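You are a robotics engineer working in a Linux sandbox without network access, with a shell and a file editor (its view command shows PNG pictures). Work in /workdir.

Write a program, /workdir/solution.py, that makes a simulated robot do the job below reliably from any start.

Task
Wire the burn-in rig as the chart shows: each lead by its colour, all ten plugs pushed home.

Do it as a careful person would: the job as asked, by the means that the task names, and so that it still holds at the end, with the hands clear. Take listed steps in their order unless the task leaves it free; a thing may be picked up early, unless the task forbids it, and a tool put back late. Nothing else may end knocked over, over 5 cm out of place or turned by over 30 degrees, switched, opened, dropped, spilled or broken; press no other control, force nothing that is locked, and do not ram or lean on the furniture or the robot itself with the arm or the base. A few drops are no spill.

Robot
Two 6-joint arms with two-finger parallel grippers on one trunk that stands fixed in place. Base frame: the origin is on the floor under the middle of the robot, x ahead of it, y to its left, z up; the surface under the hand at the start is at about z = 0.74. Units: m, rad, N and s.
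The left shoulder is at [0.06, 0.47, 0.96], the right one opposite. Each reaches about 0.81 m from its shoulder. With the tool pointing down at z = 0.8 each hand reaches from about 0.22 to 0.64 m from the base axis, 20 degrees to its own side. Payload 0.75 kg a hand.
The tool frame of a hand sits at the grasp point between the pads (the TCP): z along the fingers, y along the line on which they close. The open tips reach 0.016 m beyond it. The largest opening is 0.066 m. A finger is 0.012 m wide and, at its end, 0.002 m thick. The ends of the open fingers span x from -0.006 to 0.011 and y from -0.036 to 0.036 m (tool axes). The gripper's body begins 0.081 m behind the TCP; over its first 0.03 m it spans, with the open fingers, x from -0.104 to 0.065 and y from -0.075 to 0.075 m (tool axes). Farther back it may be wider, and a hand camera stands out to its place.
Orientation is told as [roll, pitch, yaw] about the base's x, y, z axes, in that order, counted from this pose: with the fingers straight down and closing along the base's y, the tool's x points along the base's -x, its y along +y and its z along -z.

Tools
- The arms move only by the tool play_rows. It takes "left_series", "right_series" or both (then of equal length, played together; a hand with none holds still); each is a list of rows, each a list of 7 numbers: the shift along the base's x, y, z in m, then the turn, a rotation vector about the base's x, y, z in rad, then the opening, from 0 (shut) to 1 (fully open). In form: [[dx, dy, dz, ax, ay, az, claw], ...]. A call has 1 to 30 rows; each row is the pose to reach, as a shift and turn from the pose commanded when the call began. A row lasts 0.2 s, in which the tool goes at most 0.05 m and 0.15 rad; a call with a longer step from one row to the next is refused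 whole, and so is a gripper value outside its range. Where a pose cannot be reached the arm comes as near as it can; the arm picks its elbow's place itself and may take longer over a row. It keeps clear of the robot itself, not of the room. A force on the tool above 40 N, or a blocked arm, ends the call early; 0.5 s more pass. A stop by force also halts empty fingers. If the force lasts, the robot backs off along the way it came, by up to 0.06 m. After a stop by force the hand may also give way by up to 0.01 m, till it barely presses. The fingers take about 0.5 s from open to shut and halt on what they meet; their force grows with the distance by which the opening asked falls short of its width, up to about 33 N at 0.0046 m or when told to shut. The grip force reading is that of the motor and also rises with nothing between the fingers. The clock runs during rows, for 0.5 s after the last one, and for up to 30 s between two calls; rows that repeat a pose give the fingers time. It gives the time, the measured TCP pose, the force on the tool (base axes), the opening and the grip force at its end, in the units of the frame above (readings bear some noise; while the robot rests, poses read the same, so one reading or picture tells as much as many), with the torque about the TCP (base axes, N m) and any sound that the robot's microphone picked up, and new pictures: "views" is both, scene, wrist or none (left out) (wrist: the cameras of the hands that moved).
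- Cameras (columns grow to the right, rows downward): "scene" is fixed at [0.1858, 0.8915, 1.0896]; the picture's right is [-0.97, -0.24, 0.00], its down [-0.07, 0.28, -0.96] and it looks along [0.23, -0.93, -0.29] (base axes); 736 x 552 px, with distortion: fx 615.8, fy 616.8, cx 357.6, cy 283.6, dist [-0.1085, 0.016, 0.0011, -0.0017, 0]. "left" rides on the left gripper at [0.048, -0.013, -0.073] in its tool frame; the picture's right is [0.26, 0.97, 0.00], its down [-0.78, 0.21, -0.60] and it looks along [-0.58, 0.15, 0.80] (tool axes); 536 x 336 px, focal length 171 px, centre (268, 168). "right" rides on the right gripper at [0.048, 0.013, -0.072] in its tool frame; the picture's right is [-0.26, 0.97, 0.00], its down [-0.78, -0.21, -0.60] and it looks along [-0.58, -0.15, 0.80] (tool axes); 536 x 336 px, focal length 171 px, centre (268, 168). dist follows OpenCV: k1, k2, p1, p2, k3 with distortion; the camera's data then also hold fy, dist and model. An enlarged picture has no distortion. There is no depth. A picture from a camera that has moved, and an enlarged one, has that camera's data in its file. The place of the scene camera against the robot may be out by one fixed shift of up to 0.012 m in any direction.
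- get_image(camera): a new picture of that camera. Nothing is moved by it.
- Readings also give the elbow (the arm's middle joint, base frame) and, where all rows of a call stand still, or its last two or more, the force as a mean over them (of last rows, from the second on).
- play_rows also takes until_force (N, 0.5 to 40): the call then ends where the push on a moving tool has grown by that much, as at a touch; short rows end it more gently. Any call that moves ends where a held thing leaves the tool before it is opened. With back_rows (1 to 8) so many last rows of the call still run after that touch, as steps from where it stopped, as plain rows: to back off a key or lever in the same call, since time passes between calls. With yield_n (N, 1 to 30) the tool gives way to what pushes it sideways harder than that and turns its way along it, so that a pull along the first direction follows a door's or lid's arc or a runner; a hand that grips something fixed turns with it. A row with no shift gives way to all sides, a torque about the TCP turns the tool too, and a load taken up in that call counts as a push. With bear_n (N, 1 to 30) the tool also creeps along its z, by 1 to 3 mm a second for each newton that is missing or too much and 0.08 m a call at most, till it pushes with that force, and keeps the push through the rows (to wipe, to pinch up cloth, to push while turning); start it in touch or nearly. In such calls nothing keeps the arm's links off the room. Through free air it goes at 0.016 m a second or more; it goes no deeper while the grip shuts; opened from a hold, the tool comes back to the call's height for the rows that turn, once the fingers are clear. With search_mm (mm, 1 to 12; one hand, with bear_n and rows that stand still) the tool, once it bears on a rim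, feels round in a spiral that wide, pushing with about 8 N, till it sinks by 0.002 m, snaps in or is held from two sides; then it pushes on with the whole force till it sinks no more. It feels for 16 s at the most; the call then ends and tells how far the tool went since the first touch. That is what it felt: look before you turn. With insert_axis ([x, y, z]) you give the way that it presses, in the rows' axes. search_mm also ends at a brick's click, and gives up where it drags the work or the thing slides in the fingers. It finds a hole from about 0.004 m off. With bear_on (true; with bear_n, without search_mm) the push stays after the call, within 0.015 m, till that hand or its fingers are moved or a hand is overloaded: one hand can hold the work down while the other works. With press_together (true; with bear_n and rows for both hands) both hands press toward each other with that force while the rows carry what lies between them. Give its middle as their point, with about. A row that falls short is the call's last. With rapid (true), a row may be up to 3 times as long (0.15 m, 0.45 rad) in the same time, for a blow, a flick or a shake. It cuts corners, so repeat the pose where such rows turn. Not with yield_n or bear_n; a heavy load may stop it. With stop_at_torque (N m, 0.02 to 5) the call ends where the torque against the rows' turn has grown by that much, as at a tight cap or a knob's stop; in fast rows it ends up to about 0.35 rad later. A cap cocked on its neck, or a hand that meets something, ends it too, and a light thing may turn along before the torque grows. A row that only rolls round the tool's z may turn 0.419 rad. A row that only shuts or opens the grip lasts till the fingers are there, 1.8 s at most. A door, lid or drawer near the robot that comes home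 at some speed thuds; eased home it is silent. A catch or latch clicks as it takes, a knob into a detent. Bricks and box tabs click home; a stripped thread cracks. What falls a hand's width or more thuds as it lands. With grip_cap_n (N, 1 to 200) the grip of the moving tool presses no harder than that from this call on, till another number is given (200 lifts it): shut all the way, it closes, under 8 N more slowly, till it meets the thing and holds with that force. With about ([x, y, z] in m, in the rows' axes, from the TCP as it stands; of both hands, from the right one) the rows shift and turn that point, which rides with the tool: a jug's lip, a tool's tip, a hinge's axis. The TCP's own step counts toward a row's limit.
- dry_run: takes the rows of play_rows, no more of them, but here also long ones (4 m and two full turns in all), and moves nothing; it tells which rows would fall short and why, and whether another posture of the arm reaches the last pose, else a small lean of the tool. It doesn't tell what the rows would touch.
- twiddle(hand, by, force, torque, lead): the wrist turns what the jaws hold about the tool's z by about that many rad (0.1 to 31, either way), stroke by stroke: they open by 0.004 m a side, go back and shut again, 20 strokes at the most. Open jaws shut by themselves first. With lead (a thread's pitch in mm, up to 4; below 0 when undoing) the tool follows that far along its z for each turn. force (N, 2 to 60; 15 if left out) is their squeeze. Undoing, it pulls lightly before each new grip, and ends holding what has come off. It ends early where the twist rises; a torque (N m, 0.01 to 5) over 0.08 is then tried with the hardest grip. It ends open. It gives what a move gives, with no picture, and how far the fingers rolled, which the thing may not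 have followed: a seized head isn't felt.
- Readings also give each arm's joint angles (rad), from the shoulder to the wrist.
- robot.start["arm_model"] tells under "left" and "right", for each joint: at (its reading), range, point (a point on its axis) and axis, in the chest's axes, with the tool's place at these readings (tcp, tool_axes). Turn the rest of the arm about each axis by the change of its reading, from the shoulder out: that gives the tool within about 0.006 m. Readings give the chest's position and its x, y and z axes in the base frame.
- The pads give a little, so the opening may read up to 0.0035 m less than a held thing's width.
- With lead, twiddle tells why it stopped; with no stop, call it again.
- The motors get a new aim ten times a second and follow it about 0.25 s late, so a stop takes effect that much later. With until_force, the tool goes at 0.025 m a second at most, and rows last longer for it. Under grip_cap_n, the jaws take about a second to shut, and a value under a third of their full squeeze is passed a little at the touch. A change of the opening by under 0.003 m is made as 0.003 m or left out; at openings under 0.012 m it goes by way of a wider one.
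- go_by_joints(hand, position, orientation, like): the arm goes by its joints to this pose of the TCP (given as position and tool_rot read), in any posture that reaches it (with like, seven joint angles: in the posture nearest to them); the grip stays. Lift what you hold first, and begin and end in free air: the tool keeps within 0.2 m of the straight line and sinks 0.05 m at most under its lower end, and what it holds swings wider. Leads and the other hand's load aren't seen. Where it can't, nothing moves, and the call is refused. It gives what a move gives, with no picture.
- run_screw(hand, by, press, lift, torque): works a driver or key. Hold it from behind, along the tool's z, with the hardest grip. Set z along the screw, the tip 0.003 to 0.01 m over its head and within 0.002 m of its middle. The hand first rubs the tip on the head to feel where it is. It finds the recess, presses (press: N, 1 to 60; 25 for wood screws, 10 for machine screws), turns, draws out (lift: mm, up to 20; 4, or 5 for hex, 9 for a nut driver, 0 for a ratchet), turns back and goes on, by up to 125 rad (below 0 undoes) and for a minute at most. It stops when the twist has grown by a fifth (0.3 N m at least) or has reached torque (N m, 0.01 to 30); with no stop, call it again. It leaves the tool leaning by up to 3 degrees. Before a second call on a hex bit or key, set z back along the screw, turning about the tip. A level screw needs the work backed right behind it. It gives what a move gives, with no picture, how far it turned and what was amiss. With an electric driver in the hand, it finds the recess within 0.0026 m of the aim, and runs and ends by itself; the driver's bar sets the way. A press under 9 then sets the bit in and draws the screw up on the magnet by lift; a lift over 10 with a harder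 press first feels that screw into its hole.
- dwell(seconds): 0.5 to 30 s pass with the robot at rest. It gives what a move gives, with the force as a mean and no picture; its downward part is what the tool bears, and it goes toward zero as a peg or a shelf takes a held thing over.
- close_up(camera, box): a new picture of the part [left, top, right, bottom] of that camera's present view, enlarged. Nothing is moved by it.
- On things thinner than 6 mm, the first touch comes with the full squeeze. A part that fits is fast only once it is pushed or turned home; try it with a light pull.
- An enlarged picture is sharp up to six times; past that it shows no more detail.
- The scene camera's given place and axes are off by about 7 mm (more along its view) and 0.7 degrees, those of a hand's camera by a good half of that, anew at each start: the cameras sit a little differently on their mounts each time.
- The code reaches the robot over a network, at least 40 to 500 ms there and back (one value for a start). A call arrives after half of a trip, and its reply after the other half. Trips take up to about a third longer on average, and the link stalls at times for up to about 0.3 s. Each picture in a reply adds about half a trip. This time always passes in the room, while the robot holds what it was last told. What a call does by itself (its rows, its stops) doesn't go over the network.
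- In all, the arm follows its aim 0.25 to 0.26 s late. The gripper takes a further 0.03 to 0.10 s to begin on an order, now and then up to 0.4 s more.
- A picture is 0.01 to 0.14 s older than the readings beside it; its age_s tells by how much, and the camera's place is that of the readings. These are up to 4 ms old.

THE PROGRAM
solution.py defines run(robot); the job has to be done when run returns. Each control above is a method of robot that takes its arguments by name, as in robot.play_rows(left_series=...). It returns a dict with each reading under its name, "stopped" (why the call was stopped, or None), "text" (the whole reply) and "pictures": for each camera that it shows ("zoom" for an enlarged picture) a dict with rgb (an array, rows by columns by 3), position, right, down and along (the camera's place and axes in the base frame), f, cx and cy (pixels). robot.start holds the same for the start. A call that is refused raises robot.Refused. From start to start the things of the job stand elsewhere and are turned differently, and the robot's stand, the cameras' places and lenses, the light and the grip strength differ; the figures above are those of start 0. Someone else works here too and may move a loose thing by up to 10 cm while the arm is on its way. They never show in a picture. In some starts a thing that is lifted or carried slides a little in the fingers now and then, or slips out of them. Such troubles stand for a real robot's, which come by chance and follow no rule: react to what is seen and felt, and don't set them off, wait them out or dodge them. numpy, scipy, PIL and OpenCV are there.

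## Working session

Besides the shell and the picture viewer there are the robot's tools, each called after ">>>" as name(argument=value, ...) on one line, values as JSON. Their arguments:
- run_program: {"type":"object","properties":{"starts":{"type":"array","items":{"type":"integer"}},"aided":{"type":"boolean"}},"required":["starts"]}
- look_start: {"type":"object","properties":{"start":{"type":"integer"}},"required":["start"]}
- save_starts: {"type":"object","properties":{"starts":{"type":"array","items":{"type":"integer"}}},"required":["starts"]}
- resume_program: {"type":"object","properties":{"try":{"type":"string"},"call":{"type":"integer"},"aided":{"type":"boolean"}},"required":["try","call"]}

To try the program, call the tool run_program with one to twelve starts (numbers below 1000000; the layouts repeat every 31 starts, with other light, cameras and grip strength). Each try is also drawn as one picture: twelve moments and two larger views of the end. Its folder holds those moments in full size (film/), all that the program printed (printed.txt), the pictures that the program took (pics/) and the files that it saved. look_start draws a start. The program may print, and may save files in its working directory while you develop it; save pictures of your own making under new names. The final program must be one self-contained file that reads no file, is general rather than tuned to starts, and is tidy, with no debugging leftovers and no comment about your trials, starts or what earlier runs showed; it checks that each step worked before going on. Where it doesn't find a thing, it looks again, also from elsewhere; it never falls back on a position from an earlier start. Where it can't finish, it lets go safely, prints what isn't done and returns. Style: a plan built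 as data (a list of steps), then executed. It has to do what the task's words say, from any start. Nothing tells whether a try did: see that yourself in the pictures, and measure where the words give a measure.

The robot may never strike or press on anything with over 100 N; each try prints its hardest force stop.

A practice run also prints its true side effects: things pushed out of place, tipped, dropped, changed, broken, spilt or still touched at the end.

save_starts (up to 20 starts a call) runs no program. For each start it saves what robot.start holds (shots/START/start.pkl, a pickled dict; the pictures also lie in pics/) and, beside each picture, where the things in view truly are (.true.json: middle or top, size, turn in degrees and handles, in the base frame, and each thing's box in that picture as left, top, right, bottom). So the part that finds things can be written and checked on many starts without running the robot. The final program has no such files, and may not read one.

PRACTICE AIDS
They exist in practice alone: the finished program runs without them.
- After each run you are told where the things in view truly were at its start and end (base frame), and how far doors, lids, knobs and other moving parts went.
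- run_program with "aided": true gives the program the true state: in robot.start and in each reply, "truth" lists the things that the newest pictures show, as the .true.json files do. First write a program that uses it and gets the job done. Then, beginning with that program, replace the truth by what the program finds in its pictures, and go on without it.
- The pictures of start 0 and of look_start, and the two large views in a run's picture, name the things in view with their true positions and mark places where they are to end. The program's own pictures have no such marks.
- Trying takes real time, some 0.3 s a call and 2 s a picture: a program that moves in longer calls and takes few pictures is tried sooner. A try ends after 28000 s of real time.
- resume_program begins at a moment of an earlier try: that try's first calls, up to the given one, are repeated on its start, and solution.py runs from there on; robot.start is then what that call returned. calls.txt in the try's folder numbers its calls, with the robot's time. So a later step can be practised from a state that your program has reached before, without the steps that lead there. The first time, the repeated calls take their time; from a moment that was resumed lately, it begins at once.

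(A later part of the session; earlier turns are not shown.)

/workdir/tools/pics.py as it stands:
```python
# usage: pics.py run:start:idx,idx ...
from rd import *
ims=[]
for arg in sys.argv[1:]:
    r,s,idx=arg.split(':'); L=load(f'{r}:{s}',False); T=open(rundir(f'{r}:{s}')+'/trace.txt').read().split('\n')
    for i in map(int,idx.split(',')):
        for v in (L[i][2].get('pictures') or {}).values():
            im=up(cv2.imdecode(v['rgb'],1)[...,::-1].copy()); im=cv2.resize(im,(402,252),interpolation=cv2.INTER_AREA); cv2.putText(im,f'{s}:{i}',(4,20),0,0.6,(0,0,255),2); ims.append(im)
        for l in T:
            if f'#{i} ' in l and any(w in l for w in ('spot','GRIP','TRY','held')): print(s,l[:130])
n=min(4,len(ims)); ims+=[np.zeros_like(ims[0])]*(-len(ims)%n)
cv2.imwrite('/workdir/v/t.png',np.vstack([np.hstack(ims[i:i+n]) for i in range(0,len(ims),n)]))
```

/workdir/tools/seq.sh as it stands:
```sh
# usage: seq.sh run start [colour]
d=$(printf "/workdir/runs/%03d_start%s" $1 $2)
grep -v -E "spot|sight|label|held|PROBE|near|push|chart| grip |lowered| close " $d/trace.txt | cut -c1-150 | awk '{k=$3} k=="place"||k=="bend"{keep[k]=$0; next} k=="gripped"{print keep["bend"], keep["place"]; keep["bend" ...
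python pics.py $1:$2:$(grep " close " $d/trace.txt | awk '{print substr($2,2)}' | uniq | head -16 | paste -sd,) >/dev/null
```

```bash
cd /workdir; cat src/a_base.py src/c_arm.py
```

```text
import collections
import functools
import itertools
import math
import re  # DEV

import cv2
import numpy as np
from scipy.spatial.transform import Rotation

MM = 0.001
TABLE = 0.74
X, Y, Z = np.eye(3)
trace = lambda *a: None  # DEV


# ---------------------------------------------------------------- poses

def unit(v):
    return v / np.maximum(np.linalg.norm(v, axis=-1, keepdims=True), 1e-12)


def turn(vector):
    return cv2.Rodrigues(np.asarray(vector, float))[0]


def turn_of(matrix):
    return Rotation.from_matrix(matrix).as_rotvec()


def pose(place=(0, 0, 0), axes=None):
    out = np.eye(4)
    out[:3, 3] = place
    if axes is not None:
        out[:3, :3] = axes
    return out


def inverse(frame):
    return pose(-frame[:3, :3].T @ frame[:3, 3], frame[:3, :3].T)


def carry(frame, points):
    return np.asarray(points, float) @ frame[:3, :3].T + frame[:3, 3]


def shifted(frame, shift):
    return pose(frame[:3, 3] + shift, frame[:3, :3])


def slide(shift):
    return np.r_[shift, 0, 0, 0]


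def nudged(frame, step, pivot=None):
    """The frame shifted by step[:3] and turned by step[3:] about the pivot (its own origin if none)."""
    pivot = frame[:3, 3] if pivot is None else pivot
    spin = turn(step[3:])
    return pose(pivot + spin @ (frame[:3, 3] - pivot) + step[:3], spin @ frame[:3, :3])


def step_between(start, end, pivot=None):
    """The step for which nudged(start, step, pivot) is end."""
    pivot = start[:3, 3] if pivot is None else pivot
    spin = end[:3, :3] @ start[:3, :3].T
    return np.r_[end[:3, 3] - pivot - spin @ (start[:3, 3] - pivot), turn_of(spin)]


def tool_axes(heading, lean=0.0):
    """Fingers down, the camera looking along the heading, the tips leaning that way."""
    return turn(heading * Z) @ turn(-lean * Y) @ np.diag([-1.0, 1.0, -1.0])


def heading_of(vector):
    return math.atan2(vector[1], vector[0])


def wrapped(angle):
    return (angle + math.pi) % (2 * math.pi) - math.pi


# ---------------------------------------------------------------- pictures

class Picture:
    """One image with its lens; points are given in the camera's own axes."""

    def __init__(self, data):
        self.rgb = np.asarray(data['rgb'], np.float32)
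        self.grey = self.rgb.mean(2)
        self.focal = float(data['f'])
        self.centre = np.array([data['cx'], data['cy']], float) - 0.5
        self.size = np.array(self.grey.shape[::-1])
        axes = np.array([data['right'], data['down'], data['along']], float).T
        self.stated = pose(data['position'], Rotation.from_matrix(axes).as_matrix())

    def pixels(self, points):
        return points[..., :2] / np.maximum(points[..., 2:], 1e-3) * self.focal + self.centre

    def rays(self, pixels):
        flat = (np.asarray(pixels, float) - self.centre) / self.focal
        return np.concatenate([flat, np.ones_like(flat[..., :1])], -1)

    def shows(self, points, margin=0.0):
        pixels = self.pixels(points)
        return (points[..., 2] > 0.02) & ((pixels >= margin) & (pixels <= self.size - 1 - margin)).all(-1)


def sample(image, pixels):
    pixels = np.asarray(pixels, np.float32)
    return cv2.remap(image, pixels[..., 0], pixels[..., 1], cv2.INTER_LINEAR, borderMode=cv2.BORDER_REPLICATE)


def flattened(picture, camera, corner, across, down, size):
    """The picture redrawn on the plane corner + column * across + row * down, and where it covers it."""
    lens = np.array([[picture.focal, 0, picture.centre[0]], [0, picture.focal, picture.centre[1]], [0, 0, 1]])
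    warp = lens @ camera[:3, :3].T @ np.c_[across, down, corner - camera[:3, 3]]
    image = cv2.warpPerspective(picture.rgb, warp, size, flags=cv2.INTER_LINEAR | cv2.WARP_INVERSE_MAP)
    seen = cv2.warpPerspective(np.ones(picture.grey.shape, np.uint8), warp, size,
                               flags=cv2.INTER_NEAREST | cv2.WARP_INVERSE_MAP)
    depth = warp[2, 0] * np.arange(size[0]) + warp[2, 1] * np.arange(size[1])[:, None] + warp[2, 2]
    seen = (seen > 0) & (depth > 0)
    return image * seen[..., None], seen


def nearest_edges(image, pixels, normals, reach, least):
    """How far along each normal the image rises most steeply, and whether it rises by at least that much."""
    steps = np.arange(-int(reach) - 2, int(reach) + 3, dtype=float)
    line = pixels[:, None] + normals[:, None] * steps[:, None]
    side = normals[:, None, ::-1] * [0.7, -0.7]
    profile = (sample(image, line - side) + sample(image, line) + sample(image, line + side)) / 3
    rise = profile[:, 2:] - profile[:, :-2]
    peak = (rise[:, 1:-1] >= rise[:, :-2]) & (rise[:, 1:-1] >= rise[:, 2:])
    best = np.argmax(np.where(peak, rise[:, 1:-1], 0) / (1 + (steps[2:-2] / (reach + 0.5)) ** 2), 1)
    rows = np.arange(len(best))
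    before, top, after = rise[rows, best], rise[rows, best + 1], rise[rows, best + 2]
    fraction = 0.5 * (before - after) / np.minimum(before - 2 * top + after, -1e-6)
    return steps[2:-2][best] + np.clip(fraction, -0.5, 0.5), peak[rows, best] & (top > least)


def fit_camera(prior, pivot, spread, measure, reaches, guess=None):
    """Refine the camera's pose against a model until the model's edges lie on the picture's.

    measure(camera, reach) yields (picture, model points, normals, offsets, weights).  spread is the prior's
    information matrix about the pivot.  Returns the pose, the information that the pictures gave, and the
    number of edge points that agree.
    """
    camera, gained, agreeing = prior if guess is None else guess, np.zeros((6, 6)), 0
    for reach in reaches:
        slopes, misses, weights, widths = [], [], [], []
        for picture, points, normals, offsets, weight in measure(camera, reach):
            local = carry(inverse(camera), points)
            scale = picture.focal / local[:, 2]
            pull = np.c_[normals, -(normals * local[:, :2]).sum(1) / local[:, 2]] * scale[:, None] @ camera[:3, :3].T
            slopes.append(-np.c_[pull, np.cross(points - pivot, pull)])
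            misses.append(offsets)
            weights.append(weight / (0.3 ** 2 + (0.15 * MM * scale) ** 2))
            widths.append(np.maximum(0.8, 0.35 * reach * scale))
        if not slopes:
            return prior, np.zeros((6, 6)), 0
        slopes, misses, weights, widths = map(np.concatenate, (slopes, misses, weights, widths))
        moved, step = step_between(prior, camera, pivot), np.zeros(6)
        for _ in range(5):
            left = (misses - slopes @ step) / widths
            trust = weights / (1 + left ** 2) ** 2
            gained = slopes.T @ (slopes * trust[:, None])
            step = np.linalg.solve(gained + spread, slopes.T @ (trust * misses) - spread @ moved)
        camera, agreeing = nudged(camera, step, pivot), int((abs(left) < 1).sum())
    return camera, gained, agreeing


def likely_poses(picture, camera, pivot, doubt, points, grain, agreement, keep=3):
    """Camera poses within the doubt that suit the picture best, tried in steps of about `grain` pixels."""
    pixels = picture.pixels(carry(inverse(camera), points))
    root = np.linalg.cholesky(doubt)
    slopes = np.stack([(picture.pixels(carry(inverse(nudged(camera, 0.01 * step, pivot)), points)) - pixels).ravel()
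                       for step in root.T]) / 0.01
    modes, sizes, _ = np.linalg.svd(slopes / math.sqrt(len(points)), full_matrices=False)
    counts = np.minimum(2.5 * sizes[:4] / (1.5 * grain), [15, 15, 3, 1]).round().astype(int)
    grids = [np.linspace(-2.5, 2.5, 2 * count + 1) if count else [0.0] for count in counts]
    trials = np.stack(np.meshgrid(*grids), -1).reshape(-1, 4) @ modes[:, :4].T
    score = agreement(pixels + (trials @ slopes).reshape(len(trials), -1, 2), grain) - 0.004 * (trials ** 2).sum(1)
    return [nudged(camera, root @ trials[index], pivot) for index in np.argsort(-score)[:keep]]
from b_rig import *
# ---------------------------------------------------------------- arms

JOINTS = [0, 1, 3, 4, 5, 6]
FULL_GAP = 66 * MM
# What is unknown of an arm: six joint offsets, a shift of its readings, and the seat of its camera.
ARM_SPREAD = np.r_[0.025, 0.012, 0.012, 0.06, 0.04, 0.06, [1.5 * MM] * 3, [6 * MM] * 3, [0.008] * 3]
# The joints' stiffness in N m to the radian, and how far the first may lag before the arm counts as blocked.
STIFFNESS = np.array([74, 200, 200, 25, 47, 15])
LONGEST_LAG = 0.114
SIGHTING_NOISE = np.diag([(0.3 * MM) ** 2] * 3 + [0.002 ** 2] * 3)


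def loosened(information, times=1):
    """The information that is left once the noise of a sighting is allowed for."""
    return np.linalg.solve(np.eye(6) + information @ SIGHTING_NOISE * times, information)


def twists(axes, points, pivot):
    """The steps about the pivot that unit turns about these lines make, as columns."""
    return np.c_[np.cross(axes, pivot - points), axes].T


class Arm:
    """One arm.  Its poses are the true ones in the rig's frame, unless they are called read or commanded."""

    def __init__(self, robot, side):
        self.robot, self.side, self.sign = robot, side, 1 if side == 'left' else -1
        model, chest = robot.start['arm_model'][side], pose(robot.start['chest position'])
        self.axes = unit(np.array(model['axis'], float)[JOINTS])
        self.points = carry(chest, np.array(model['point'])[JOINTS])
        self.zero = np.array(model['at'])[JOINTS]
        self.limits = np.array(model['range'])[JOINTS]
        self.flange = chest @ pose(model['tcp'], Rotation.from_matrix(np.transpose(model['tool_axes'])).as_matrix())
        self.span = np.linalg.norm(self.points[[2, 4]] - self.points[[1, 2]], axis=1).sum()
        self.errors = np.zeros(len(ARM_SPREAD))
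        self.base = np.eye(4)
        self.take(robot.start)
        self.command, self.opening = self.read, FULL_GAP
        self.lens = Picture(robot.start['pictures'][side])
        self.stated_seat = inverse(self.read) @ self.lens.stated
        self.table = np.full(3, 150.0)

    def take(self, reply):
        axes = Rotation.from_euler('xyz', reply[self.side + '_tool_rot']).as_matrix() @ tool_axes(0)
        self.read = pose(reply[self.side + '_position'], axes)
        self.joints = np.array(reply[self.side + '_joint angles'])[JOINTS]
        self.gap = reply[self.side + '_finger_gap']
        self.force = np.array(reply.get(self.side + '_mean force', reply[self.side + '_wrist_force']))
        self.heard_snap = 'snap' in str(reply.get('heard'))
        self.reply = reply

    def chain(self, joints):
        """The joints' axes, points on them, and the tool, in the base frame."""
        frame, axes, points = np.eye(4), [], []
        for axis, point, angle in zip(self.axes, self.points, joints - self.zero):
            axes.append(frame[:3, :3] @ axis)
            points.append(carry(frame, point))
            spin = turn(axis * angle)
            frame = frame @ pose(point - spin @ point, spin)
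        return np.array(axes), np.array(points), frame @ self.flange

    def true_tool(self, joints, read):
        correction = self.chain(joints + self.errors[:6])[2] @ inverse(self.chain(joints)[2])
        return self.base @ shifted(correction @ read, self.errors[6:9])

    @property
    def tool(self):
        return self.true_tool(self.joints, self.read)

    @property
    def seat(self):
        return nudged(self.stated_seat, self.errors[9:])

    @property
    def camera(self):
        return self.tool @ self.seat

    def wrist(self, tool):
        """The wrist's place from the shoulder, for a pose of the tool in the base frame."""
        return carry(tool @ inverse(self.flange), self.points[4]) - self.points[1]

    def leashed(self, goal):
        """A goal in the base frame, drawn toward the shoulder as far as keeps the elbow bent."""
        wrist = self.wrist(goal)
        return shifted(goal, -unit(wrist) * max(0, np.linalg.norm(wrist) - self.span + 18 * MM))

    def joints_for(self, target, exact=True, slack=0.04):
        """What the joints read when the tool is at the target (or, if not exact, stretched toward it), or None."""
        wanted = shifted(inverse(self.base) @ target, -self.errors[6:9])
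        goal = self.leashed(wanted)
        if exact and not np.allclose(goal, wanted):
            return None
        bearing = heading_of(self.wrist(goal))
        joints = self.zero.copy()
        joints[0] += (bearing - heading_of(self.points[4] - self.points[1])) * self.axes[0, 2]
        joints[5] = wrapped(heading_of(goal[:3, 1]) - math.pi / 2 - bearing) * self.sign
        for _ in range(30):
            axes, points, tool = self.chain(joints)
            miss = step_between(tool, goal)
            if abs(miss).max() < 2e-5:
                inside = (joints > self.limits[:, 0] + slack) & (joints < self.limits[:, 1] - slack)
                return joints - self.errors[:6] if inside.all() else None
            slopes = twists(axes, points, tool[:3, 3])
            step = np.linalg.solve(slopes.T @ slopes + 1e-5 * np.eye(6), slopes.T @ miss)
            joints += step / max(1.0, abs(step).max() / 0.4)
        return None

    def play(self, commands, rest=1, **options):
        """Run through the commanded poses and stay at the last one for some rows; False if it was stopped."""
        commands = list(commands) + commands[-1:] * rest
        for first in range(0, len(commands), 20):
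            part = commands[first:first + 20]
            rows = [[*map(float, step_between(self.command, command)), self.opening / FULL_GAP] for command in part]
            self.take(self.robot.play_rows(**{self.side + '_series': rows}, **options))
            self.command = part[-1]
            if self.reply['stopped'] or any('out of reach' in key for key in self.reply):
                self.command = self.read
                return False
        return True

    def line(self, start, end, pace):
        step = step_between(start, end)
        count = max(1, math.ceil(np.linalg.norm(step[:3]) / pace), math.ceil(np.linalg.norm(step[3:]) / 0.13))
        return [nudged(start, step * (row + 1) / count) for row in range(count)]

    def travel(self, *targets, rise=0.0, pace=0.04, **options):
        """Rise, then go through the targets on straight lines, turning the way that the joints allow."""
        self.command = nudged(self.command, 0.3 * step_between(self.command, self.read))
        commands, start = self.line(self.command, shifted(self.command, max(0, rise) * Z), pace), self.joints
        for target in targets:
            end = self.joints_for(target, exact=False)
            if end is None:
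                return False
            origin, goal = commands[-1][:3, 3], self.chain(end)[2][:3, 3]
            count = 1 + int(abs(end - start).max() / 1.5)
            for part in np.arange(1, count + 1) / count:
                axes = self.chain(start + (end - start) * part)[2][:3, :3]
                commands += self.line(commands[-1], pose(origin + (goal - origin) * part, axes), pace)
            start = end
        return self.play([self.leashed(command) for command in commands], rest=2, **options)

    def shift(self, step, pace=0.02, **options):
        """Move the commanded pose by a step in the rig's frame."""
        change = (np.reshape(step, (2, 3)) @ self.base[:3, :3]).ravel()
        return self.play(self.line(self.command, nudged(self.command, change), pace), **options)

    def settle(self, target, within=1.0 * MM, tries=4):
        """Correct the command until the soft joints have brought the tool to the target, unless it meets something."""
        for _ in range(tries):
            miss = step_between(self.tool, target)
            if np.linalg.norm(miss[:3]) < within and np.linalg.norm(miss[3:]) < within / 0.06:
                return True
            if not self.shift(0.85 * miss) or np.linalg.norm(self.force) > 20:
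                return False
        return False

    def push(self, pushes, in_line):
        """Push along the rig's x with one (force, rocking turn) after another while in_line() holds; whether it snapped.

        A plain shift of the command would press mostly sideways, as the arm is far stiffer along itself than across.
        So each joint is strained by its share of the force, which is eased where the first joint would lag too far.
        """
        ahead, across = self.base[0, :3], -self.sign * self.base[1, :3]
        start, command, joints = self.read, self.command, self.joints
        axes, points, tool = self.chain(joints)
        slopes = twists(axes, points, tool[:3, 3])
        trim, advance, snapped = np.zeros(6), np.zeros(3), False
        for force, rock in pushes:
            rock = rock @ self.base[:3, :3]
            motion = np.linalg.solve(slopes, np.r_[advance + np.cross(16 * MM * ahead, rock), rock])
            for ease in np.arange(0, 30, 0.5):
                wanted = (force - 0.6 * ease) * ahead + (2 + 0.4 * ease) * across
                strain = (slide(wanted) + trim) @ slopes / STIFFNESS
                goal = self.chain(joints + motion + strain)[2] @ inverse(tool) @ command
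                if abs(heading_of(self.wrist(goal)) - heading_of(self.wrist(self.read))) < LONGEST_LAG:
                    break
            going = self.play(self.line(self.command, goal, 0.012), rest=3)
            moved, snapped = step_between(start, self.read), self.heard_snap
            trace('push', force, ease, moved / MM, self.force, trim, self.gap / MM, self.reply.get('heard'), str(self.reply['stopped'])[26:70])  # DEV
            if not going:
                return snapped
            advance = ahead * (moved[:3] @ ahead)
            trim += np.r_[0.3 * (wanted + self.force), 4 * (rock - moved[3:])]
            if snapped or not in_line():
                break
        self.play(self.line(self.command, shifted(command, advance), 0.015))
        return snapped or self.heard_snap

    def grip(self, gap):
        self.opening = gap
        return self.play([self.command], rest=4)

    def look(self):
        reply = self.robot.get_image(camera=self.side)
        return Picture(reply['pictures'][self.side])

    def zoom(self, points):
        """An enlarged picture of the part of the wide one that holds the points."""
        lens = self.lens
        pixels = np.clip(lens.pixels(carry(inverse(self.camera), points)), 0, lens.size)
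        low, high = pixels.min(0) - 4, pixels.max(0) + 4
        half = lens.size / 2 * np.clip(((high - low) / lens.size).max(), 1 / 6, 1)
        middle = np.clip((low + high) / 2, half, lens.size - half)
        reply = self.robot.close_up(camera=self.side, box=[*map(float, middle - half), *map(float, middle + half)])
        return Picture(reply['pictures']['zoom'])


class Calibration:
    """Where the rig stands and how each arm misreads itself, fitted to all sightings of the rig's print."""

    def __init__(self, arms):
        self.arms, self.sightings = arms, []
        self.values = np.zeros(4 + len(arms) * len(ARM_SPREAD))
        self.prior = np.diag(np.r_[1, 1, 3 * MM, 1, np.tile(ARM_SPREAD, len(arms))] ** -2.0)
        self.pull = np.zeros(len(self.values))
        self.covariance = np.linalg.inv(self.prior)
        self.spread_out()

    def columns(self, arm):
        return 4 + len(ARM_SPREAD) * self.arms.index(arm) + np.arange(len(ARM_SPREAD))

    def spread_out(self):
        for arm in self.arms:
            arm.base = inverse(pose(self.values[:3] + TABLE * Z, turn(self.values[3] * Z)))
            arm.errors = self.values[self.columns(arm)]

    def place_rig(self, rig):
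        self.values[:4] = [*rig[:2, 3], 0, heading_of(rig[:3, 0])]
        self.spread_out()

    def predict(self, arm, joints, read, pivot):
        """The camera's pose, and how it moves about the pivot with each unknown."""
        tool = arm.true_tool(joints, read)
        camera, spin = tool @ arm.seat, arm.base[:3, :3]
        axes, points, _ = arm.chain(joints + arm.errors[:6])
        slopes = np.zeros((6, len(self.values)))
        slopes[:3, :3], slopes[:, 3:4] = -spin, twists(-Z[None], np.zeros(3), pivot)
        slopes[:, self.columns(arm)] = np.c_[
            twists(axes @ spin.T, carry(arm.base, points), pivot), np.r_[spin, np.zeros((3, 3))],
            np.r_[tool[:3, :3], np.zeros((3, 3))], twists(tool[:3, :3].T, camera[:3, 3], pivot)]
        return camera, slopes

    def doubt(self, arm, pivot):
        slopes = self.predict(arm, arm.joints, arm.read, pivot)[1]
        return slopes @ self.covariance @ slopes.T + SIGHTING_NOISE

    def add_sighting(self, arm, camera, information, pivot):
        self.sightings.append((arm, arm.joints, arm.read, camera, loosened(information), pivot))
        self.refit()

    def add_seat(self, arm, seat, information):
        columns = self.columns(arm)[9:]
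        self.prior[np.ix_(columns, columns)] += information
        self.pull[columns] += information @ step_between(arm.stated_seat, seat)
        self.refit()

    def refit(self):
        for _ in range(3):
            normal, push = self.prior.copy(), self.pull - self.prior @ self.values
            for arm, joints, read, seen, information, pivot in self.sightings:
                camera, slopes = self.predict(arm, joints, read, pivot)
                miss = step_between(camera, seen, pivot)
                weight = information / (1 + miss @ information @ miss / 30)
                normal += slopes.T @ weight @ slopes
                push += slopes.T @ weight @ miss
            self.covariance = np.linalg.inv(normal)
            self.values += self.covariance @ push
            self.spread_out()
```

```bash
cd /workdir; cat src/d_hand.py src/e_plug.py src/f_find.py
```

```text
from c_arm import *
# ---------------------------------------------------------------- the fingers in the picture

# A finger's outline as its camera sees it: forward edge, tip, rear edge.  Tool axes, y outward from the pad, mm.
FINGER_OUTLINE = np.array([[-23.5, 6.3, -45], [-0.7, -0.2, 16], [9.2, 0.25, 17.4], [17.8, 23.2, -30]])


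def finger_edges(gap):
    """Points on both fingers' outlines, their directions, and a point inside the finger for each."""
    points, tangents, cores = [], [], []
    for side in (1, -1):
        corners = (FINGER_OUTLINE * MM + gap / 2 * Y) * [1, side, 1]
        for start, end, count in zip(corners, corners[1:], (24, 6, 24)):
            points.append(start + (end - start) * np.linspace(0.1, 0.9, count)[:, None])
            tangents += [unit(end - start)] * count
            cores += [corners.mean(0)] * count
    return np.concatenate(points), np.array(tangents), np.array(cores)


def finger_lines(picture, seat, gap):
    points, tangents, cores = finger_edges(gap)
    pixels, ahead, inside = (picture.pixels(carry(inverse(seat), p)) for p in (points, points + MM * tangents, cores))
    normals = unit(ahead - pixels)[:, ::-1] * [1, -1]
    return points, pixels, normals * np.sign((normals * (pixels - inside)).sum(1))[:, None]


def measure_fingers(views, seat, reach):
    for picture, gap in views:
        points, pixels, normals = finger_lines(picture, seat, gap)
        offsets, found = nearest_edges(picture.grey, pixels, normals, max(1.5, reach * picture.focal / 0.08), 25)
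        found &= picture.shows(carry(inverse(seat), points), 3)
        yield picture, points[found], normals[found], offsets[found], np.full(found.sum(), 0.3)


def find_seat(views, stated):
    """Where the camera truly sits on the tool, from pictures of the fingers against the table."""
    shifts = np.mgrid[-14:15:2, -14:15:2, -14:15:2].reshape(3, -1).T * MM
    score = np.zeros(len(shifts))
    for picture, gap in views:
        points, _, normals = finger_lines(picture, stated, gap)
        pixels = picture.pixels(carry(inverse(stated), points - shifts[:, None]))
        smooth = cv2.GaussianBlur(picture.grey, (0, 0), 1.5)
        score += np.clip(sample(smooth, pixels + 3 * normals) - sample(smooth, pixels - 3 * normals), 0, 80).sum(1)
    seat = shifted(stated, shifts[np.argmax(score)])
    return fit_camera(seat, seat[:3, 3], np.diag(ARM_SPREAD[9:] ** -2.0),
                      lambda camera, reach: measure_fingers(views, camera, reach), np.array([2.5, 1.5, 1, 0.7]) * MM)


def finger_bounds(height):
    """A finger's cross-section so far above its tip: front and rear x, and inner and outer y from its pad."""
    return -0.7 * MM - 0.375 * height, 9.2 * MM + 0.2 * height, 0.1 * height, 2 * MM + 0.46 * height


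def past_fingers(seat, gap, local):
    """Which of the far points, given in the camera's axes, can be seen past the fingers."""
    x, y, z = carry(seat, unit(local)[:, None] * np.arange(30, 115, 4)[:, None] * MM).T
    height, margin = 16.5 * MM - z, 2.5 * MM
    front, rear, inner, outer = finger_bounds(height)
    y = abs(y) - gap / 2
    return ~((height > -margin) & (x > front - margin) & (x < rear + margin)
             & (y > inner - margin) & (y < outer + margin)).any(0)
from d_hand import *
# ---------------------------------------------------------------- plugs

# How much of each colour there is in a pixel, once the table has been made grey.
TINTS = {'red': (1, -1, 0), 'yellow': (0, 1, -1), 'green': (-1, 1, 0), 'blue': (-1, 0, 1), 'white': (-1, 0, 1)}
PLUG_HEIGHT = 6 * MM
MIDDLE = -14 * MM * X


def lathed(*rings):
    angles = np.linspace(0, 2 * math.pi, 16, endpoint=False)
    return np.concatenate([np.c_[np.full(16, x), r * np.cos(angles), r * np.sin(angles)] for x, r in rings]) * MM


def rounded(back, front, half_width, half_height, radius):
    ball = unit(np.mgrid[0:3, 0:3, 0:3].reshape(3, -1).T[1:].astype(float)) * radius
    corner = ball + np.array([(front - back) / 2, half_width, half_height]) - radius
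    signs = np.mgrid[-1:2:2, -1:2:2, -1:2:2].reshape(3, -1).T
    return ((corner * signs[:, None]).reshape(-1, 3) + (front + back) / 2 * X) * MM


class Shape:
    """A plug's convex parts.  Its frame lies where the nose leaves the body, with x along the nose."""

    def __init__(self, body, sleeve, nose):
        self.body, self.sleeve, self.nose = body, sleeve, nose
        self.half_width, self.half_height, self.nose_length = body[:, 1].max(), body[:, 2].max(), nose[:, 0].max()


FLAT = Shape(rounded(-27.6, 0, 9.8, 5.8, 1.9), lathed((-27.6, 4.3), (-38.5, 2.85)), rounded(-1, 8.5, 7, 2.25, 0.3))
ROUND = Shape(lathed((0, 5.9), (-27, 5.9)), lathed((-27, 5.0), (-38.5, 2.5)), lathed((-1, 2.5), (9, 2.5), (10, 1.0)))


def shape_of(colour):
    return ROUND if colour == 'white' else FLAT


def inside(polygon, pixels, margin):
    polygon = np.asarray(polygon, np.float32)
    return np.array([cv2.pointPolygonTest(polygon, (float(u), float(v)), True) > -margin for u, v in pixels], bool)


def plug_lines(picture, camera, shape):
    """Points on the outline of the plug's coloured parts, their pixels, and normals that point inward."""
    parts, hulls = [shape.body, shape.sleeve], []
    for part in parts:
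        pixels = picture.pixels(carry(inverse(camera), part))
        order = cv2.convexHull(pixels.astype(np.float32), returnPoints=False).ravel()
        hulls.append((part[order], pixels[order]))
    points, normals = [], []
    for (corners, pixels), (_, other) in zip(hulls, hulls[::-1]):
        sides, spans = np.roll(corners, -1, 0) - corners, np.roll(pixels, -1, 0) - pixels
        lengths = np.linalg.norm(sides, axis=1)
        ends = np.cumsum(lengths)
        marks = np.arange(0.5 * MM, ends[-1], 0.8 * MM)
        side = np.searchsorted(ends, marks)
        found = corners[side] + sides[side] * (1 - (ends[side] - marks) / lengths[side])[:, None]
        inward = unit(spans[side])[:, ::-1] * [-1, 1]
        cord = (found[:, 0] < shape.sleeve[:, 0].min() + 0.3 * MM)
        kept = ~cord & ~inside(other, picture.pixels(carry(inverse(camera), found)), 1.5)
        points.append(found[kept])
        normals.append(inward[kept])
    points = np.concatenate(points)
    return points, picture.pixels(carry(inverse(camera), points)), np.concatenate(normals)


def table_colour(picture, camera):
    """The bare table's colour in a picture, or None if it shows too little of it."""
    points = np.mgrid[-0.26:-0.01:40j, -0.6:0.7:200j, 0:1].reshape(3, -1).T
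    local = carry(inverse(camera), points)
    pixels = picture.pixels(local[picture.shows(local)])
    if len(pixels) < 20:
        return None
    colours = sample(picture.rgb, pixels[None])[0]
    red, green, blue = colours.T
    beige = colours[(red > 1.02 * blue) & (green > blue) & (red < 1.6 * blue) & (green > 50)]
    return np.median(beige, 0) if len(beige) >= 10 else None


def colour_maps(image):
    """For each lead's colour, how surely a pixel has it; the image is scaled so that the table reads 1."""
    red, green, blue = cv2.split(image / (image.sum(2, keepdims=True) + np.float32(0.25)))
    maps = {'red': (red - np.maximum(green, blue) - 0.06) / 0.1,
            'yellow': np.minimum(np.minimum(red, green) - blue - 0.06, 0.22 - red + green) / 0.1,
            'green': np.minimum((green - red - 0.06) / 0.08, (green - blue) / 0.04),
            'blue': (blue - np.maximum(red, green) - 0.09) / 0.08,
            'white': np.minimum((image[..., 2] - image[..., 0] - 0.04) / 0.12, (image[..., 0] - 0.6) / 0.25)}
    return {colour: np.clip(value, 0, 1) for colour, value in maps.items()}


class View:
    """A hand's picture, with where it was taken from and what the fingers and the leads cover in it."""

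    def __init__(self, arm, picture):
        self.picture, self.camera, self.seat, self.gap = picture, arm.camera, arm.seat, arm.gap
        table = table_colour(picture, self.camera)
        self.table = arm.table = arm.table if table is None else table
        self.maps = colour_maps(picture.rgb / self.table)

    def behind_fingers(self, local):
        """Which of the points, given in the camera's axes, the fingers hide."""
        picture, seat = self.picture, self.seat
        hidden, in_tool = np.zeros(len(local), bool), carry(seat, local)
        for side in (1, -1):
            outline = picture.pixels(carry(inverse(seat), (FINGER_OUTLINE * MM + self.gap / 2 * Y) * [1, side, 1]))
            beyond_pad = [side * p[..., 1] - self.gap / 2 - 0.106 * (16 * MM - p[..., 2]) for p in (in_tool, seat[:3, 3])]
            covered = inside(outline, picture.pixels(local), 0.004 * picture.focal)
            hidden |= covered & ((beyond_pad[0] > 0.3 * MM) | (beyond_pad[1] > 0))
        return hidden

    def fit_plug(self, colour, guess, doubt, least=75):
        """The plug's frame near the guessed one, and the share of its visible outline that agrees.

        The doubt is taken in the plug's axes, about the middle of its body.  The outline counts as so many points
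        at the least.
        """
        picture, shape, camera = self.picture, shape_of(colour), inverse(guess) @ self.camera
        image = cv2.GaussianBlur(picture.rgb @ np.float32(np.array(TINTS[colour]) * 150 / self.table), (0, 0), 0.8)
        others = np.max([strength for other, strength in self.maps.items() if other != colour], 0) - self.maps[colour]
        scale, full = picture.focal / np.linalg.norm(camera[:3, 3] - MIDDLE), max(12.0, 0.4 * np.percentile(image, 99.7))

        def outline(camera):
            points, pixels, normals = plug_lines(picture, camera, shape)
            local = carry(inverse(camera), points)
            kept = picture.shows(local, 3) & ~self.behind_fingers(local)
            return points[kept], pixels[kept], normals[kept]

        def agreement(pixels, blur):
            smooth = cv2.GaussianBlur(image, (0, 0), blur)
            rise = sample(smooth, pixels + 2 * blur * inward) - sample(smooth, pixels - 2 * blur * inward)
            return np.clip(rise / full, -1, 1).mean(1)

        def measure(camera, reach):
            points, pixels, normals = outline(camera)
            if len(points):
                offsets, found = nearest_edges(image, pixels, normals, max(1.5, reach * scale), 0.12 * full)
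                yield picture, points[found], normals[found], offsets[found], np.full(found.sum(), 0.5)

        points, _, inward = outline(camera)
        if len(points) < 25:
            return guess, 0.0
        likely = likely_poses(picture, camera, MIDDLE, doubt, points, max(0.8, 0.8 * MM * scale), agreement, 1)[0]
        camera, _, agreeing = fit_camera(camera, MIDDLE, np.linalg.inv(doubt), measure,
                                         np.array([3, 2, 1.3, 0.8, 0.5, 0.4]) * MM, likely)
        _, pixels, normals = outline(camera)
        crossed = (sample(others, [pixels + MM * scale * normals]) > 0.5).sum() if len(pixels) else 0
        return self.camera @ inverse(camera), min(1.0, agreeing / max(least, 0.7 * len(pixels), len(pixels) - crossed))
from e_plug import *
# ---------------------------------------------------------------- finding plugs and cords

# The part of the table that is searched, in the rig's frame: x and y of its far left corner, rows and columns.
MAP_CORNER, MAP_SIZE = np.array([0.16, 0.72, 0]), (560, 1360)


def cells(points):
    """Columns and rows of the table's map, which has one cell to the millimetre."""
    return (MAP_CORNER - np.asarray(points))[..., [1, 0]] / MM


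def stencil(shape):
    """Points, in mm from the body's middle, where a plug has its colour (body, cord) and where it has not."""
    half = shape.half_width / MM

    def grid(xs, ys):
        return np.array([(x, y) for x in xs for y in ys], float)

    along = np.linspace(-11, 11, 6)
    return (grid(along, np.linspace(2.5 - half, half - 2.5, 4)), grid(np.linspace(-17, -29, 5), [0]),
            np.r_[grid(along, [-half - 4, half + 4]), grid([-24, -28], [-7, 7])],
            grid([19, 21], [-5, 0, 5]) if shape is FLAT else np.r_[grid([19, 22], [-5.5, 5.5]), grid([28, 31], [0])])


def plug_spots(strength, seen, shapes):
    """Where a colour's map looks like one of the shapes from above: score, column and row of the body, and heading."""
    headings = np.radians(np.arange(0, 360, 6))
    ahead = -np.c_[np.sin(headings), np.cos(headings)]
    axes = np.stack([ahead, ahead[:, ::-1] * [1, -1]], 1)
    shifts = np.mgrid[-10:11:2, -2:3:2].reshape(2, -1).T
    spots = []
    for shape in shapes:
        smooth = cv2.GaussianBlur(strength, (0, 0), 0.6 * shape.half_width / MM)
        peaks = np.argwhere((smooth > 0.55) & (smooth >= cv2.dilate(smooth, np.ones((9, 9)))))[:, ::-1]
        for peak in peaks[np.argsort(-smooth[peaks[:, 1], peaks[:, 0]])][:40]:
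            middles = peak + shifts @ axes
            body, cord, flanks, front = (
                sample(strength, (middles[:, :, None] + (points @ axes)[:, None]).reshape(-1, len(points), 2)).mean(1)
                for points in stencil(shape))
            score = 0.5 * body + 0.2 * cord + 0.3 * np.minimum(body, cord) - 0.8 * flanks - 0.4 * front
            best = np.argmax(score)
            middle, way = middles.reshape(-1, 2)[best], best // len(shifts)
            if score[best] > 0.55 and sample(np.uint8(seen), [middle + np.outer([-30, 30], ahead[way])]).all():
                spots.append((score[best], middle, headings[way]))
    kept = []
    for spot in sorted(spots, key=lambda spot: -spot[0]):
        if all(np.linalg.norm(spot[1] - other[1]) > 20 for other in kept):
            kept.append(spot)
    return kept[:4]


def over_rig(points, margin=0.0):
    return (points[..., 0] > -margin) & (abs(points[..., 1] - np.mean(RIG_ENDS)) < np.ptp(RIG_ENDS) / 2 + margin)


def map_points(height):
    rows, columns = np.indices(MAP_SIZE, np.float32) * np.float32(MM)
    return np.stack([MAP_CORNER[0] - rows, MAP_CORNER[1] - columns, np.full(MAP_SIZE, height)], -1)


UNDER_RIG = over_rig(map_points(0), -1 * MM)
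ON_COLOUR_BAR = (abs(map_points(0) - [0.058, 0, 0]) < [0.014, 0.1, 1]).all(2)
DOCK_TOPS = UNDER_RIG & (abs(abs(map_points(0)[..., 1]) - 0.23) < 0.11)


def attitude(heading, pitch=0.0, roll=0.0):
    """A plug's axes; with a pitch above 0 its nose is down."""
    return turn(heading * Z) @ turn(pitch * Y) @ turn(roll * X)


def plug_frame(middle, axes):
    return pose(middle - axes @ MIDDLE, axes)


class Plug:
    """A plug as seen from the eye, above the floor that it lies on.  Slight tilts are taken for none."""

    def __init__(self, colour, frame, share=1.0, floor=0.0, eye=None):
        self.colour, self.shape, self.share = colour, shape_of(colour), share
        self.floor, self.eye, self.middle = floor, eye, carry(frame, MIDDLE)
        self.heading, pitch, roll = Rotation.from_matrix(frame[:3, :3]).as_euler('ZYX')
        roll = wrapped(2 * roll) / 2 if self.shape is FLAT else 0.0
        self.pitch, self.roll = (angle if abs(angle) > 0.1 else 0.0 for angle in (pitch, roll))
        self.frame = plug_frame(self.middle, attitude(self.heading, self.pitch, self.roll))


def fit_lying_plug(view, rough, slack):
    """The plug near a rough one: lying flat if that suits the picture, else tilted by its cord or on its side.

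    The slack, in mm, is how far off its place and its height may be.
    """
    shape, fits = rough.shape, []
    rolls = (0.0, 0.55, -0.55, math.pi / 2) if shape is FLAT else (0.0,)
    for index, (pitch, roll) in enumerate([(0.0, 0.0), *itertools.product((0.1, 0.42, 0.75), rolls)]):
        axes, ray = attitude(rough.heading, pitch, roll), rough.middle - rough.eye
        height = rough.floor - ((np.r_[shape.body, shape.nose] - MIDDLE) @ axes[2]).min()
        guess = plug_frame(rough.middle + ray * (height - rough.middle[2]) / ray[2], axes)
        tilt = 0.15 if index else 0.025 * slack[1]
        doubt = np.diag(np.square([0, 0, 0, tilt if shape is FLAT else 0.001, tilt, 0.12]))
        doubt[:3, :3] = axes.T @ np.diag(np.square(np.array(slack)[[0, 0, 1]] * MM)) @ axes
        frame, share = view.fit_plug(rough.colour, guess, doubt)
        fits.append(Plug(rough.colour, frame, share - 0.05 * (index > 0), rough.floor, view.camera[:3, 3]))
        if fits[-1].share > 0.88:
            break
    return max(fits, key=lambda plug: plug.share)


def cord_bend(plug, strength):
    """By what angle the cord in a colour's map turns off behind the plug's sleeve."""
    angles, way = np.linspace(-2.2, 2.2, 89), plug.heading + math.pi
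    arc = carry(plug.frame, -0.045 * X) + 0.04 * np.c_[np.cos(way + angles), np.sin(way + angles), 0 * angles]
    return angles[np.argmax(sample(strength, cells(arc)[None])[0] - 0.1 * abs(angles))]


def cord_stretches(colour, strength):
    """Straight stretches of cord in a colour's map, as stand-ins for plugs whose middles they are."""
    rows, columns = np.nonzero(strength)
    points = MAP_CORNER + np.c_[-rows, -columns, np.full(len(rows), 2)] * MM
    stretches = []
    for point in points[::15]:
        near = points[np.linalg.norm(points - point, axis=1) < 12 * MM]
        if len(near) > 40 and all(np.linalg.norm(point - other.middle) > 0.02 for other in stretches):
            spreads, ways = np.linalg.eigh(np.cov(near[:, :2].T))
            if spreads[1] > 10 * spreads[0]:
                stretches.append(Plug(colour, plug_frame(near.mean(0), attitude(heading_of(ways[:, 1])))))
    return stretches


def table_maps(view, floor=0.0):
    """Each colour's map of the table, or of the boxes' tops if that is the floor, and which cells the view covers."""
    image, seen = flattened(view.picture, view.camera, MAP_CORNER + (floor + PLUG_HEIGHT) * Z, -MM * Y, -MM * X,
                            MAP_SIZE[::-1])
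    maps = colour_maps(image / view.table)
    for colour, strength in maps.items():
        strength *= ~UNDER_RIG if not floor else DOCK_TOPS if colour == 'white' else UNDER_RIG & ~ON_COLOUR_BAR
    return maps, seen


def find_plugs(view, colours, floor=0.0, slack=(3, 0.5)):
    """The plugs of these colours that lie on the table, or on the boxes if their tops are the floor."""
    maps, seen = table_maps(view, floor)
    plugs = []
    for colour in colours:
        for score, (column, row), heading in plug_spots(maps[colour], seen, {shape_of(colour), ROUND}):
            middle = MAP_CORNER + [-row * MM, -column * MM, floor + PLUG_HEIGHT]
            rough = Plug(colour, plug_frame(middle, attitude(heading)), score, floor, view.camera[:3, 3])
            plug = fit_lying_plug(view, rough, slack)
            trace('spot', colour, score, plug.share, plug.frame[:3, 3] / MM, math.degrees(heading), plug.pitch, plug.roll)  # DEV
            if plug.share + score > (1.56 if colour == 'white' else 1.4):
                plugs.append(plug)
    return plugs
```

```bash
cd /workdir/tools; sh seq.sh 33 26 | cut -c1-220 | head -150
```

```text
1091 #8 GRIP [-216.1 -326.8 2.9] -89.93 0.00 0.00 (right relay 39.00 0.00 3.14 -0.32 12.00 8.50)
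1106 #8 REACH (right hand out of reach, approached as far as the arm can: row 2 (row 2: the arm would meet the robot's body; short by 0.004 m and 0.0 
1108 #8 REACH (right hand out of reach, approached as far as the arm can: row 2 (row 2: the arm would meet the robot's body; short by 0.005 m and 0.01
1091 #8 bend 0.00 1091 #8 place 2.59 ([ -60. -225. 6.] 0.00)
1112 #8 gripped 4.60
1135 #8 laid 4.60 [ 0.1 -1.5 0.5 -1.5 -5.7 -0.8]
1155 #41 GRIP [ -56.4 -227.5 5.3] -8.65 0.00 0.00 (right direct 14.00 0.45 0.00 0.00 12.00 8.50)
1171 #41 gripped 18.90
1202 #59 HEARD snap
1204 #59 snap [ 0.3 0.2 -0.3 3.2 1.7 -4.3]
1207 #59 SEATED DOCK C
1225 #84 GRIP [-224.9 219.1 4.9] 86.16 0.00 0.00 (left relay 39.00 0.20 3.14 0.43 7.00 8.50)
1237 #84 REACH (left hand out of reach, approached as far as the arm can: row 1 (row 1: the arm would meet the robot's body; short by 0.005 m and 0.0 
1240 #84 NOT PICKED True
1270 #101 GRIP [-223.6 217.9 5.4] 87.31 0.00 0.00 (left relay 39.00 0.00 0 0.43 7.00 8.50)
1279 #101 REACH (left hand out of reach, approached as far as the arm can: row 3 (row 3: the arm would meet the robot's body; short by 0.006 m and 0.0
1280 #101 REACH (left hand out of reach, approached as far as the arm can: row 1 (row 1: the arm would meet the robot's body; short by 0.004 m and 0.0
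1283 #101 NOT PICKED True
1309 #117 GRIP [-225. 219.3 4.5] 86.09 0.00 0.00 (left relay 50.00 0.20 3.14 0.43 7.00 8.50)
1326 #117 REACH (left hand out of reach, approached as far as the arm can: row 2 (row 2: the arm would meet the robot's body; short by 0.006 m and 0.0
1327 #117 REACH (left hand out of reach, approached as far as the arm can: row 2 (row 2: the arm would meet the robot's body; short by 0.005 m and 0.0
1330 #117 NOT PICKED True
1338 #133 NO GRIP ([-223.4 217.7 4.9] 87.01 0.00 0.00)
1346 #137 TUG 24 [-0.2 0.2 0. ] ([-212.5 -72.2 19.3] (right relay 14.00 0.35 0 0.35 16.00 8.50)) [-165.5 -165.3 2. ]
1370 #137 REACH (right hand out of reach, approached as far as the arm can: row 2 (row 2: the arm would meet the robot's body; short by 0.004 m and 0.
1371 #137 REACH (right hand out of reach, approached as far as the arm can: row 1 (row 1: the arm would meet the robot's body; short by 0.004 m and 0.
1406 #162 GRIP [-223.6 218.1 5.3] 86.96 0.00 0.00 (left relay 50.00 0.00 0 0.43 7.00 8.50)
1420 #162 REACH (left hand out of reach, approached as far as the arm can: row 2 (row 2: the arm would meet the robot's body; short by 0.005 m and 0.0
1423 #162 NOT PICKED True
1441 #180 GRIP [-224.9 219.5 5.6] 85.80 0.00 0.00 (left relay 39.00 0.20 3.14 0.43 7.00 8.50)
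1451 #180 REACH (left hand out of reach, approached as far as the arm can: row 2 (row 2: the arm would meet the robot's body; short by 0.004 m and 0.0
1452 #180 REACH (left hand out of reach, approached as far as the arm can: row 1 (row 1: the arm would meet the robot's body; short by 0.003 m and 0.0
1456 #180 NOT PICKED True
1485 #197 GRIP [-223.9 218.2 5.1] 87.04 0.00 0.00 (left relay 39.00 0.00 0 0.43 7.00 8.50)
1501 #197 REACH (left hand out of reach, approached as far as the arm can: row 1 (row 1: the arm would meet the robot's body; short by 0.004 m and 0.0
1485 #197 bend 0.05 1485 #197 place 5.33 ([-75. -45. 6.] -90.00)
1506 #197 gripped 0.00
1510 #197 NOT PICKED True
1512 #215 NO GRIP ([-225. 219.4 5.2] 84.36 0.00 0.00)
1521 #219 TUG 25 [-0.2 0.2 0. ] ([-214.7 -68.9 19.3] (right relay 14.00 0.35 0 0.35 16.00 8.50)) [-167.1 -161.3 2. ]
1542 #219 REACH (right hand out of reach, approached as far as the arm can: row 1 (row 1: the arm would meet the robot's body; short by 0.005 m and 0.
1570 #240 GRIP [-226.2 220.8 5. ] 83.52 0.00 0.00 (left relay 39.00 0.20 3.14 0.55 7.00 8.50)
1587 #240 REACH (left hand out of reach, approached as far as the arm can: row 2 (row 2: the arm would meet the robot's body; short by 0.007 m and 0.0
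1588 #240 REACH (left hand out of reach, approached as far as the arm can: row 1 (row 1: the arm would meet the robot's body; short by 0.003 m and 0.0
1570 #240 bend 0.10 1570 #240 place 15.17 ([-150. 195. 6.] 90.00)
1593 #240 gripped 0.00
1597 #240 NOT PICKED True
1604 #259 NO GRIP ([-227.5 221.5 5.1] 83.95 0.00 0.00)
1613 #263 TUG 24 [-0.2 0.2 0. ] ([-215.3 -67.8 19.3] (right relay 14.00 0.35 0 0.35 16.00 8.50)) [-167.6 -160.1 2. ]
1630 #263 REACH (right hand out of reach, approached as far as the arm can: row 1 (row 1: the arm would meet the robot's body; short by 0.003 m and 0.
1654 #278 NO GRIP ([-227.8 223.3 5.9] 83.30 0.00 0.00)
1666 #283 TUG 25 [-0.2 0.2 0. ] ([-214.9 -68.6 19.3] (right relay 14.00 0.35 0 0.35 16.00 8.50)) [-167.2 -160.9 2. ]
```

```bash
cd /workdir/tools; cat pics.py; cat seq.sh; cat calls.py; grep -n "REACH" ../runs/033_start26/trace.txt | cut -c1-420 | head -8; python pics.py 33:26:84,101,137,133; ls ../runs/033_start26 ../runs/028_start26
```

```text
# usage: pics.py run:start:idx,idx ...
from rd import *
ims=[]
for arg in sys.argv[1:]:
    r,s,idx=arg.split(':'); L=load(f'{r}:{s}',False); T=open(rundir(f'{r}:{s}')+'/trace.txt').read().split('\n')
    for i in map(int,idx.split(',')):
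        for v in (L[i][2].get('pictures') or {}).values():
            im=up(cv2.imdecode(v['rgb'],1)[...,::-1].copy()); im=cv2.resize(im,(402,252),interpolation=cv2.INTER_AREA); cv2.putText(im,f'{s}:{i}',(4,20),0,0.6,(0,0,255),2); ims.append(im)
        for l in T:
            if f'#{i} ' in l and any(w in l for w in ('spot','GRIP','TRY','held')): print(s,l[:130])
n=min(4,len(ims)); ims+=[np.zeros_like(ims[0])]*(-len(ims)%n)
cv2.imwrite('/workdir/v/t.png',np.vstack([np.hstack(ims[i:i+n]) for i in range(0,len(ims),n)]))
# usage: seq.sh run start [colour]
d=$(printf "/workdir/runs/%03d_start%s" $1 $2)
grep -v -E "spot|sight|label|held|PROBE|near|push|chart| grip |lowered| close " $d/trace.txt | cut -c1-150 | awk '{k=$3} k=="place"||k=="bend"{keep[k]=$0; next} k=="gripped"{print keep["bend"], keep["place"]; keep["bend"]=keep["place"]=""; print $1,$2,$3,$4; next} k=="TRY"{next} {print}' | grep -v '^ *$'
python pics.py $1:$2:$(grep " close " $d/trace.txt | awk '{print substr($2,2)}' | uniq | head -16 | paste -sd,) >/dev/null
from rd import *
r=sys.argv[1]; L=load(r,False); a,b=map(int,sys.argv[2:4])
for i in range(a,b):
    n,k,o=L[i]
    if n=='play_rows':
        s='left' if 'left_series' in k else 'right'; R=np.array(k[s+'_series'])
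        print(i,'%.0f'%o['time'],s[0],len(R),k.get('until_force',''),(R[-1,:3]*1000).round(),(np.array(o[s+'_position'])*1000).round(),o[s+'_wrist_force'],o[s+'_finger_gap'],str(o['stopped'] or '')[:60])
    else: print(i,n)
16:1106 #8 REACH (right hand out of reach, approached as far as the arm can: row 2 (row 2: the arm would meet the robot's body; short by 0.004 m and 0.0 rad))
17:1108 #8 REACH (right hand out of reach, approached as far as the arm can: row 2 (row 2: the arm would meet the robot's body; short by 0.005 m and 0.017 rad))
66:1237 #84 REACH (left hand out of reach, approached as far as the arm can: row 1 (row 1: the arm would meet the robot's body; short by 0.005 m and 0.0 rad))
88:1279 #101 REACH (left hand out of reach, approached as far as the arm can: row 3 (row 3: the arm would meet the robot's body; short by 0.006 m and 0.0 rad))
89:1280 #101 REACH (left hand out of reach, approached as far as the arm can: row 1 (row 1: the arm would meet the robot's body; short by 0.004 m and 0.0 rad))
111:1326 #117 REACH (left hand out of reach, approached as far as the arm can: row 2 (row 2: the arm would meet the robot's body; short by 0.006 m and 0.0 rad))
112:1327 #117 REACH (left hand out of reach, approached as far as the arm can: row 2 (row 2: the arm would meet the robot's body; short by 0.005 m and 0.0 rad))
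135:1370 #137 REACH (right hand out of reach, approached as far as the arm can: row 2 (row 2: the arm would meet the robot's body; short by 0.004 m and 0.0 rad))
26 1225 #84 GRIP [-224.9 219.1 4.9] 86.16 0.00 0.00 (left relay 39.00 0.20 3.14 0.43 7.00 8.50)
26 1240 #84 TRY green SOURCE 4
26 1270 #101 GRIP [-223.6 217.9 5.4] 87.31 0.00 0.00 (left relay 39.00 0.00 0 0.43 7.00 8.50)
26 1283 #101 TRY green SOURCE 4
26 1346 #137 spot red 1.00 0.90 [ 1. 288. 17.2] 0.00 0.00 0.95
26 1346 #137 spot yellow 1.00 0.86 [ 0.3 174. 18.5] 0.00 0.17 -0.29
26 1346 #137 spot yellow 0.59 0.35 [-67.6 162.1 4.5] 234.00 0.92 0.00
26 1346 #137 spot green 1.00 0.97 [-223.1 232. 5.1] 90.00 0.00 0.00
26 1374 #137 TRY green SOURCE 4
26 1338 #133 spot red 1.00 0.91 [ 0.6 288.1 16.3] 0.00 0.29 0.32
26 1338 #133 spot yellow 1.00 0.84 [ 0.8 173.8 18.2] 0.00 0.16 -0.30
26 1338 #133 spot yellow 0.61 0.37 [-64.8 165.4 2.5] 234.00 1.12 0.14
26 1338 #133 spot green 1.00 0.99 [-222.7 231.7 4.9] 90.00 0.00 0.00
26 1338 #133 NO GRIP ([-223.4 217.7 4.9] 87.01 0.00 0.00)
../runs/028_start26:
calls.txt
film
film.png
log.pkl
pics
printed.txt
solution.py
trace.txt

../runs/033_start26:
calls.txt
film
film.png
log.pkl
pics
printed.txt
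solution.py
trace.txt
```

>>> look_start(start=26)

```text
time: 0.0
left_position: [0.3353, 0.1123, 1.0374]
left_tool_rot: [0.017, 0.014, -0.003]
left_wrist_force: [0.4, -0.6, 0.1]
left_moment: [-0.01, -0.02, 0.0]
left_finger_gap: 0.066
left_finger_force: 0.0
left_joint angles: [0.915, 0.34, 0.0, 1.183, 0.002, 1.641, 0.909]
left_elbow: [0.1552, 0.3462, 1.223]
right_position: [0.3413, -0.2412, 1.0656]
right_tool_rot: [-0.012, 0.016, 0.002]
right_wrist_force: [-0.6, 0.5, 0.3]
right_moment: [0.02, 0.0, 0.03]
right_finger_gap: 0.066
right_finger_force: 0.0
right_joint angles: [0.682, 0.024, 0.0, 1.524, 0.0, 1.614, 0.681]
right_elbow: [0.112, -0.4279, 1.258]
chest position: [-0.0, 0.0002, 0.9601]
chest axes: [[1.0, 0.0004, 0.0], [-0.0004, 1.0, 0.0], [0.0, 0.0, 1.0]]
pictures: runs/034_start26/pics/000_scene.png, runs/034_start26/pics/000_right.png, runs/034_start26/pics/000_left.png
```

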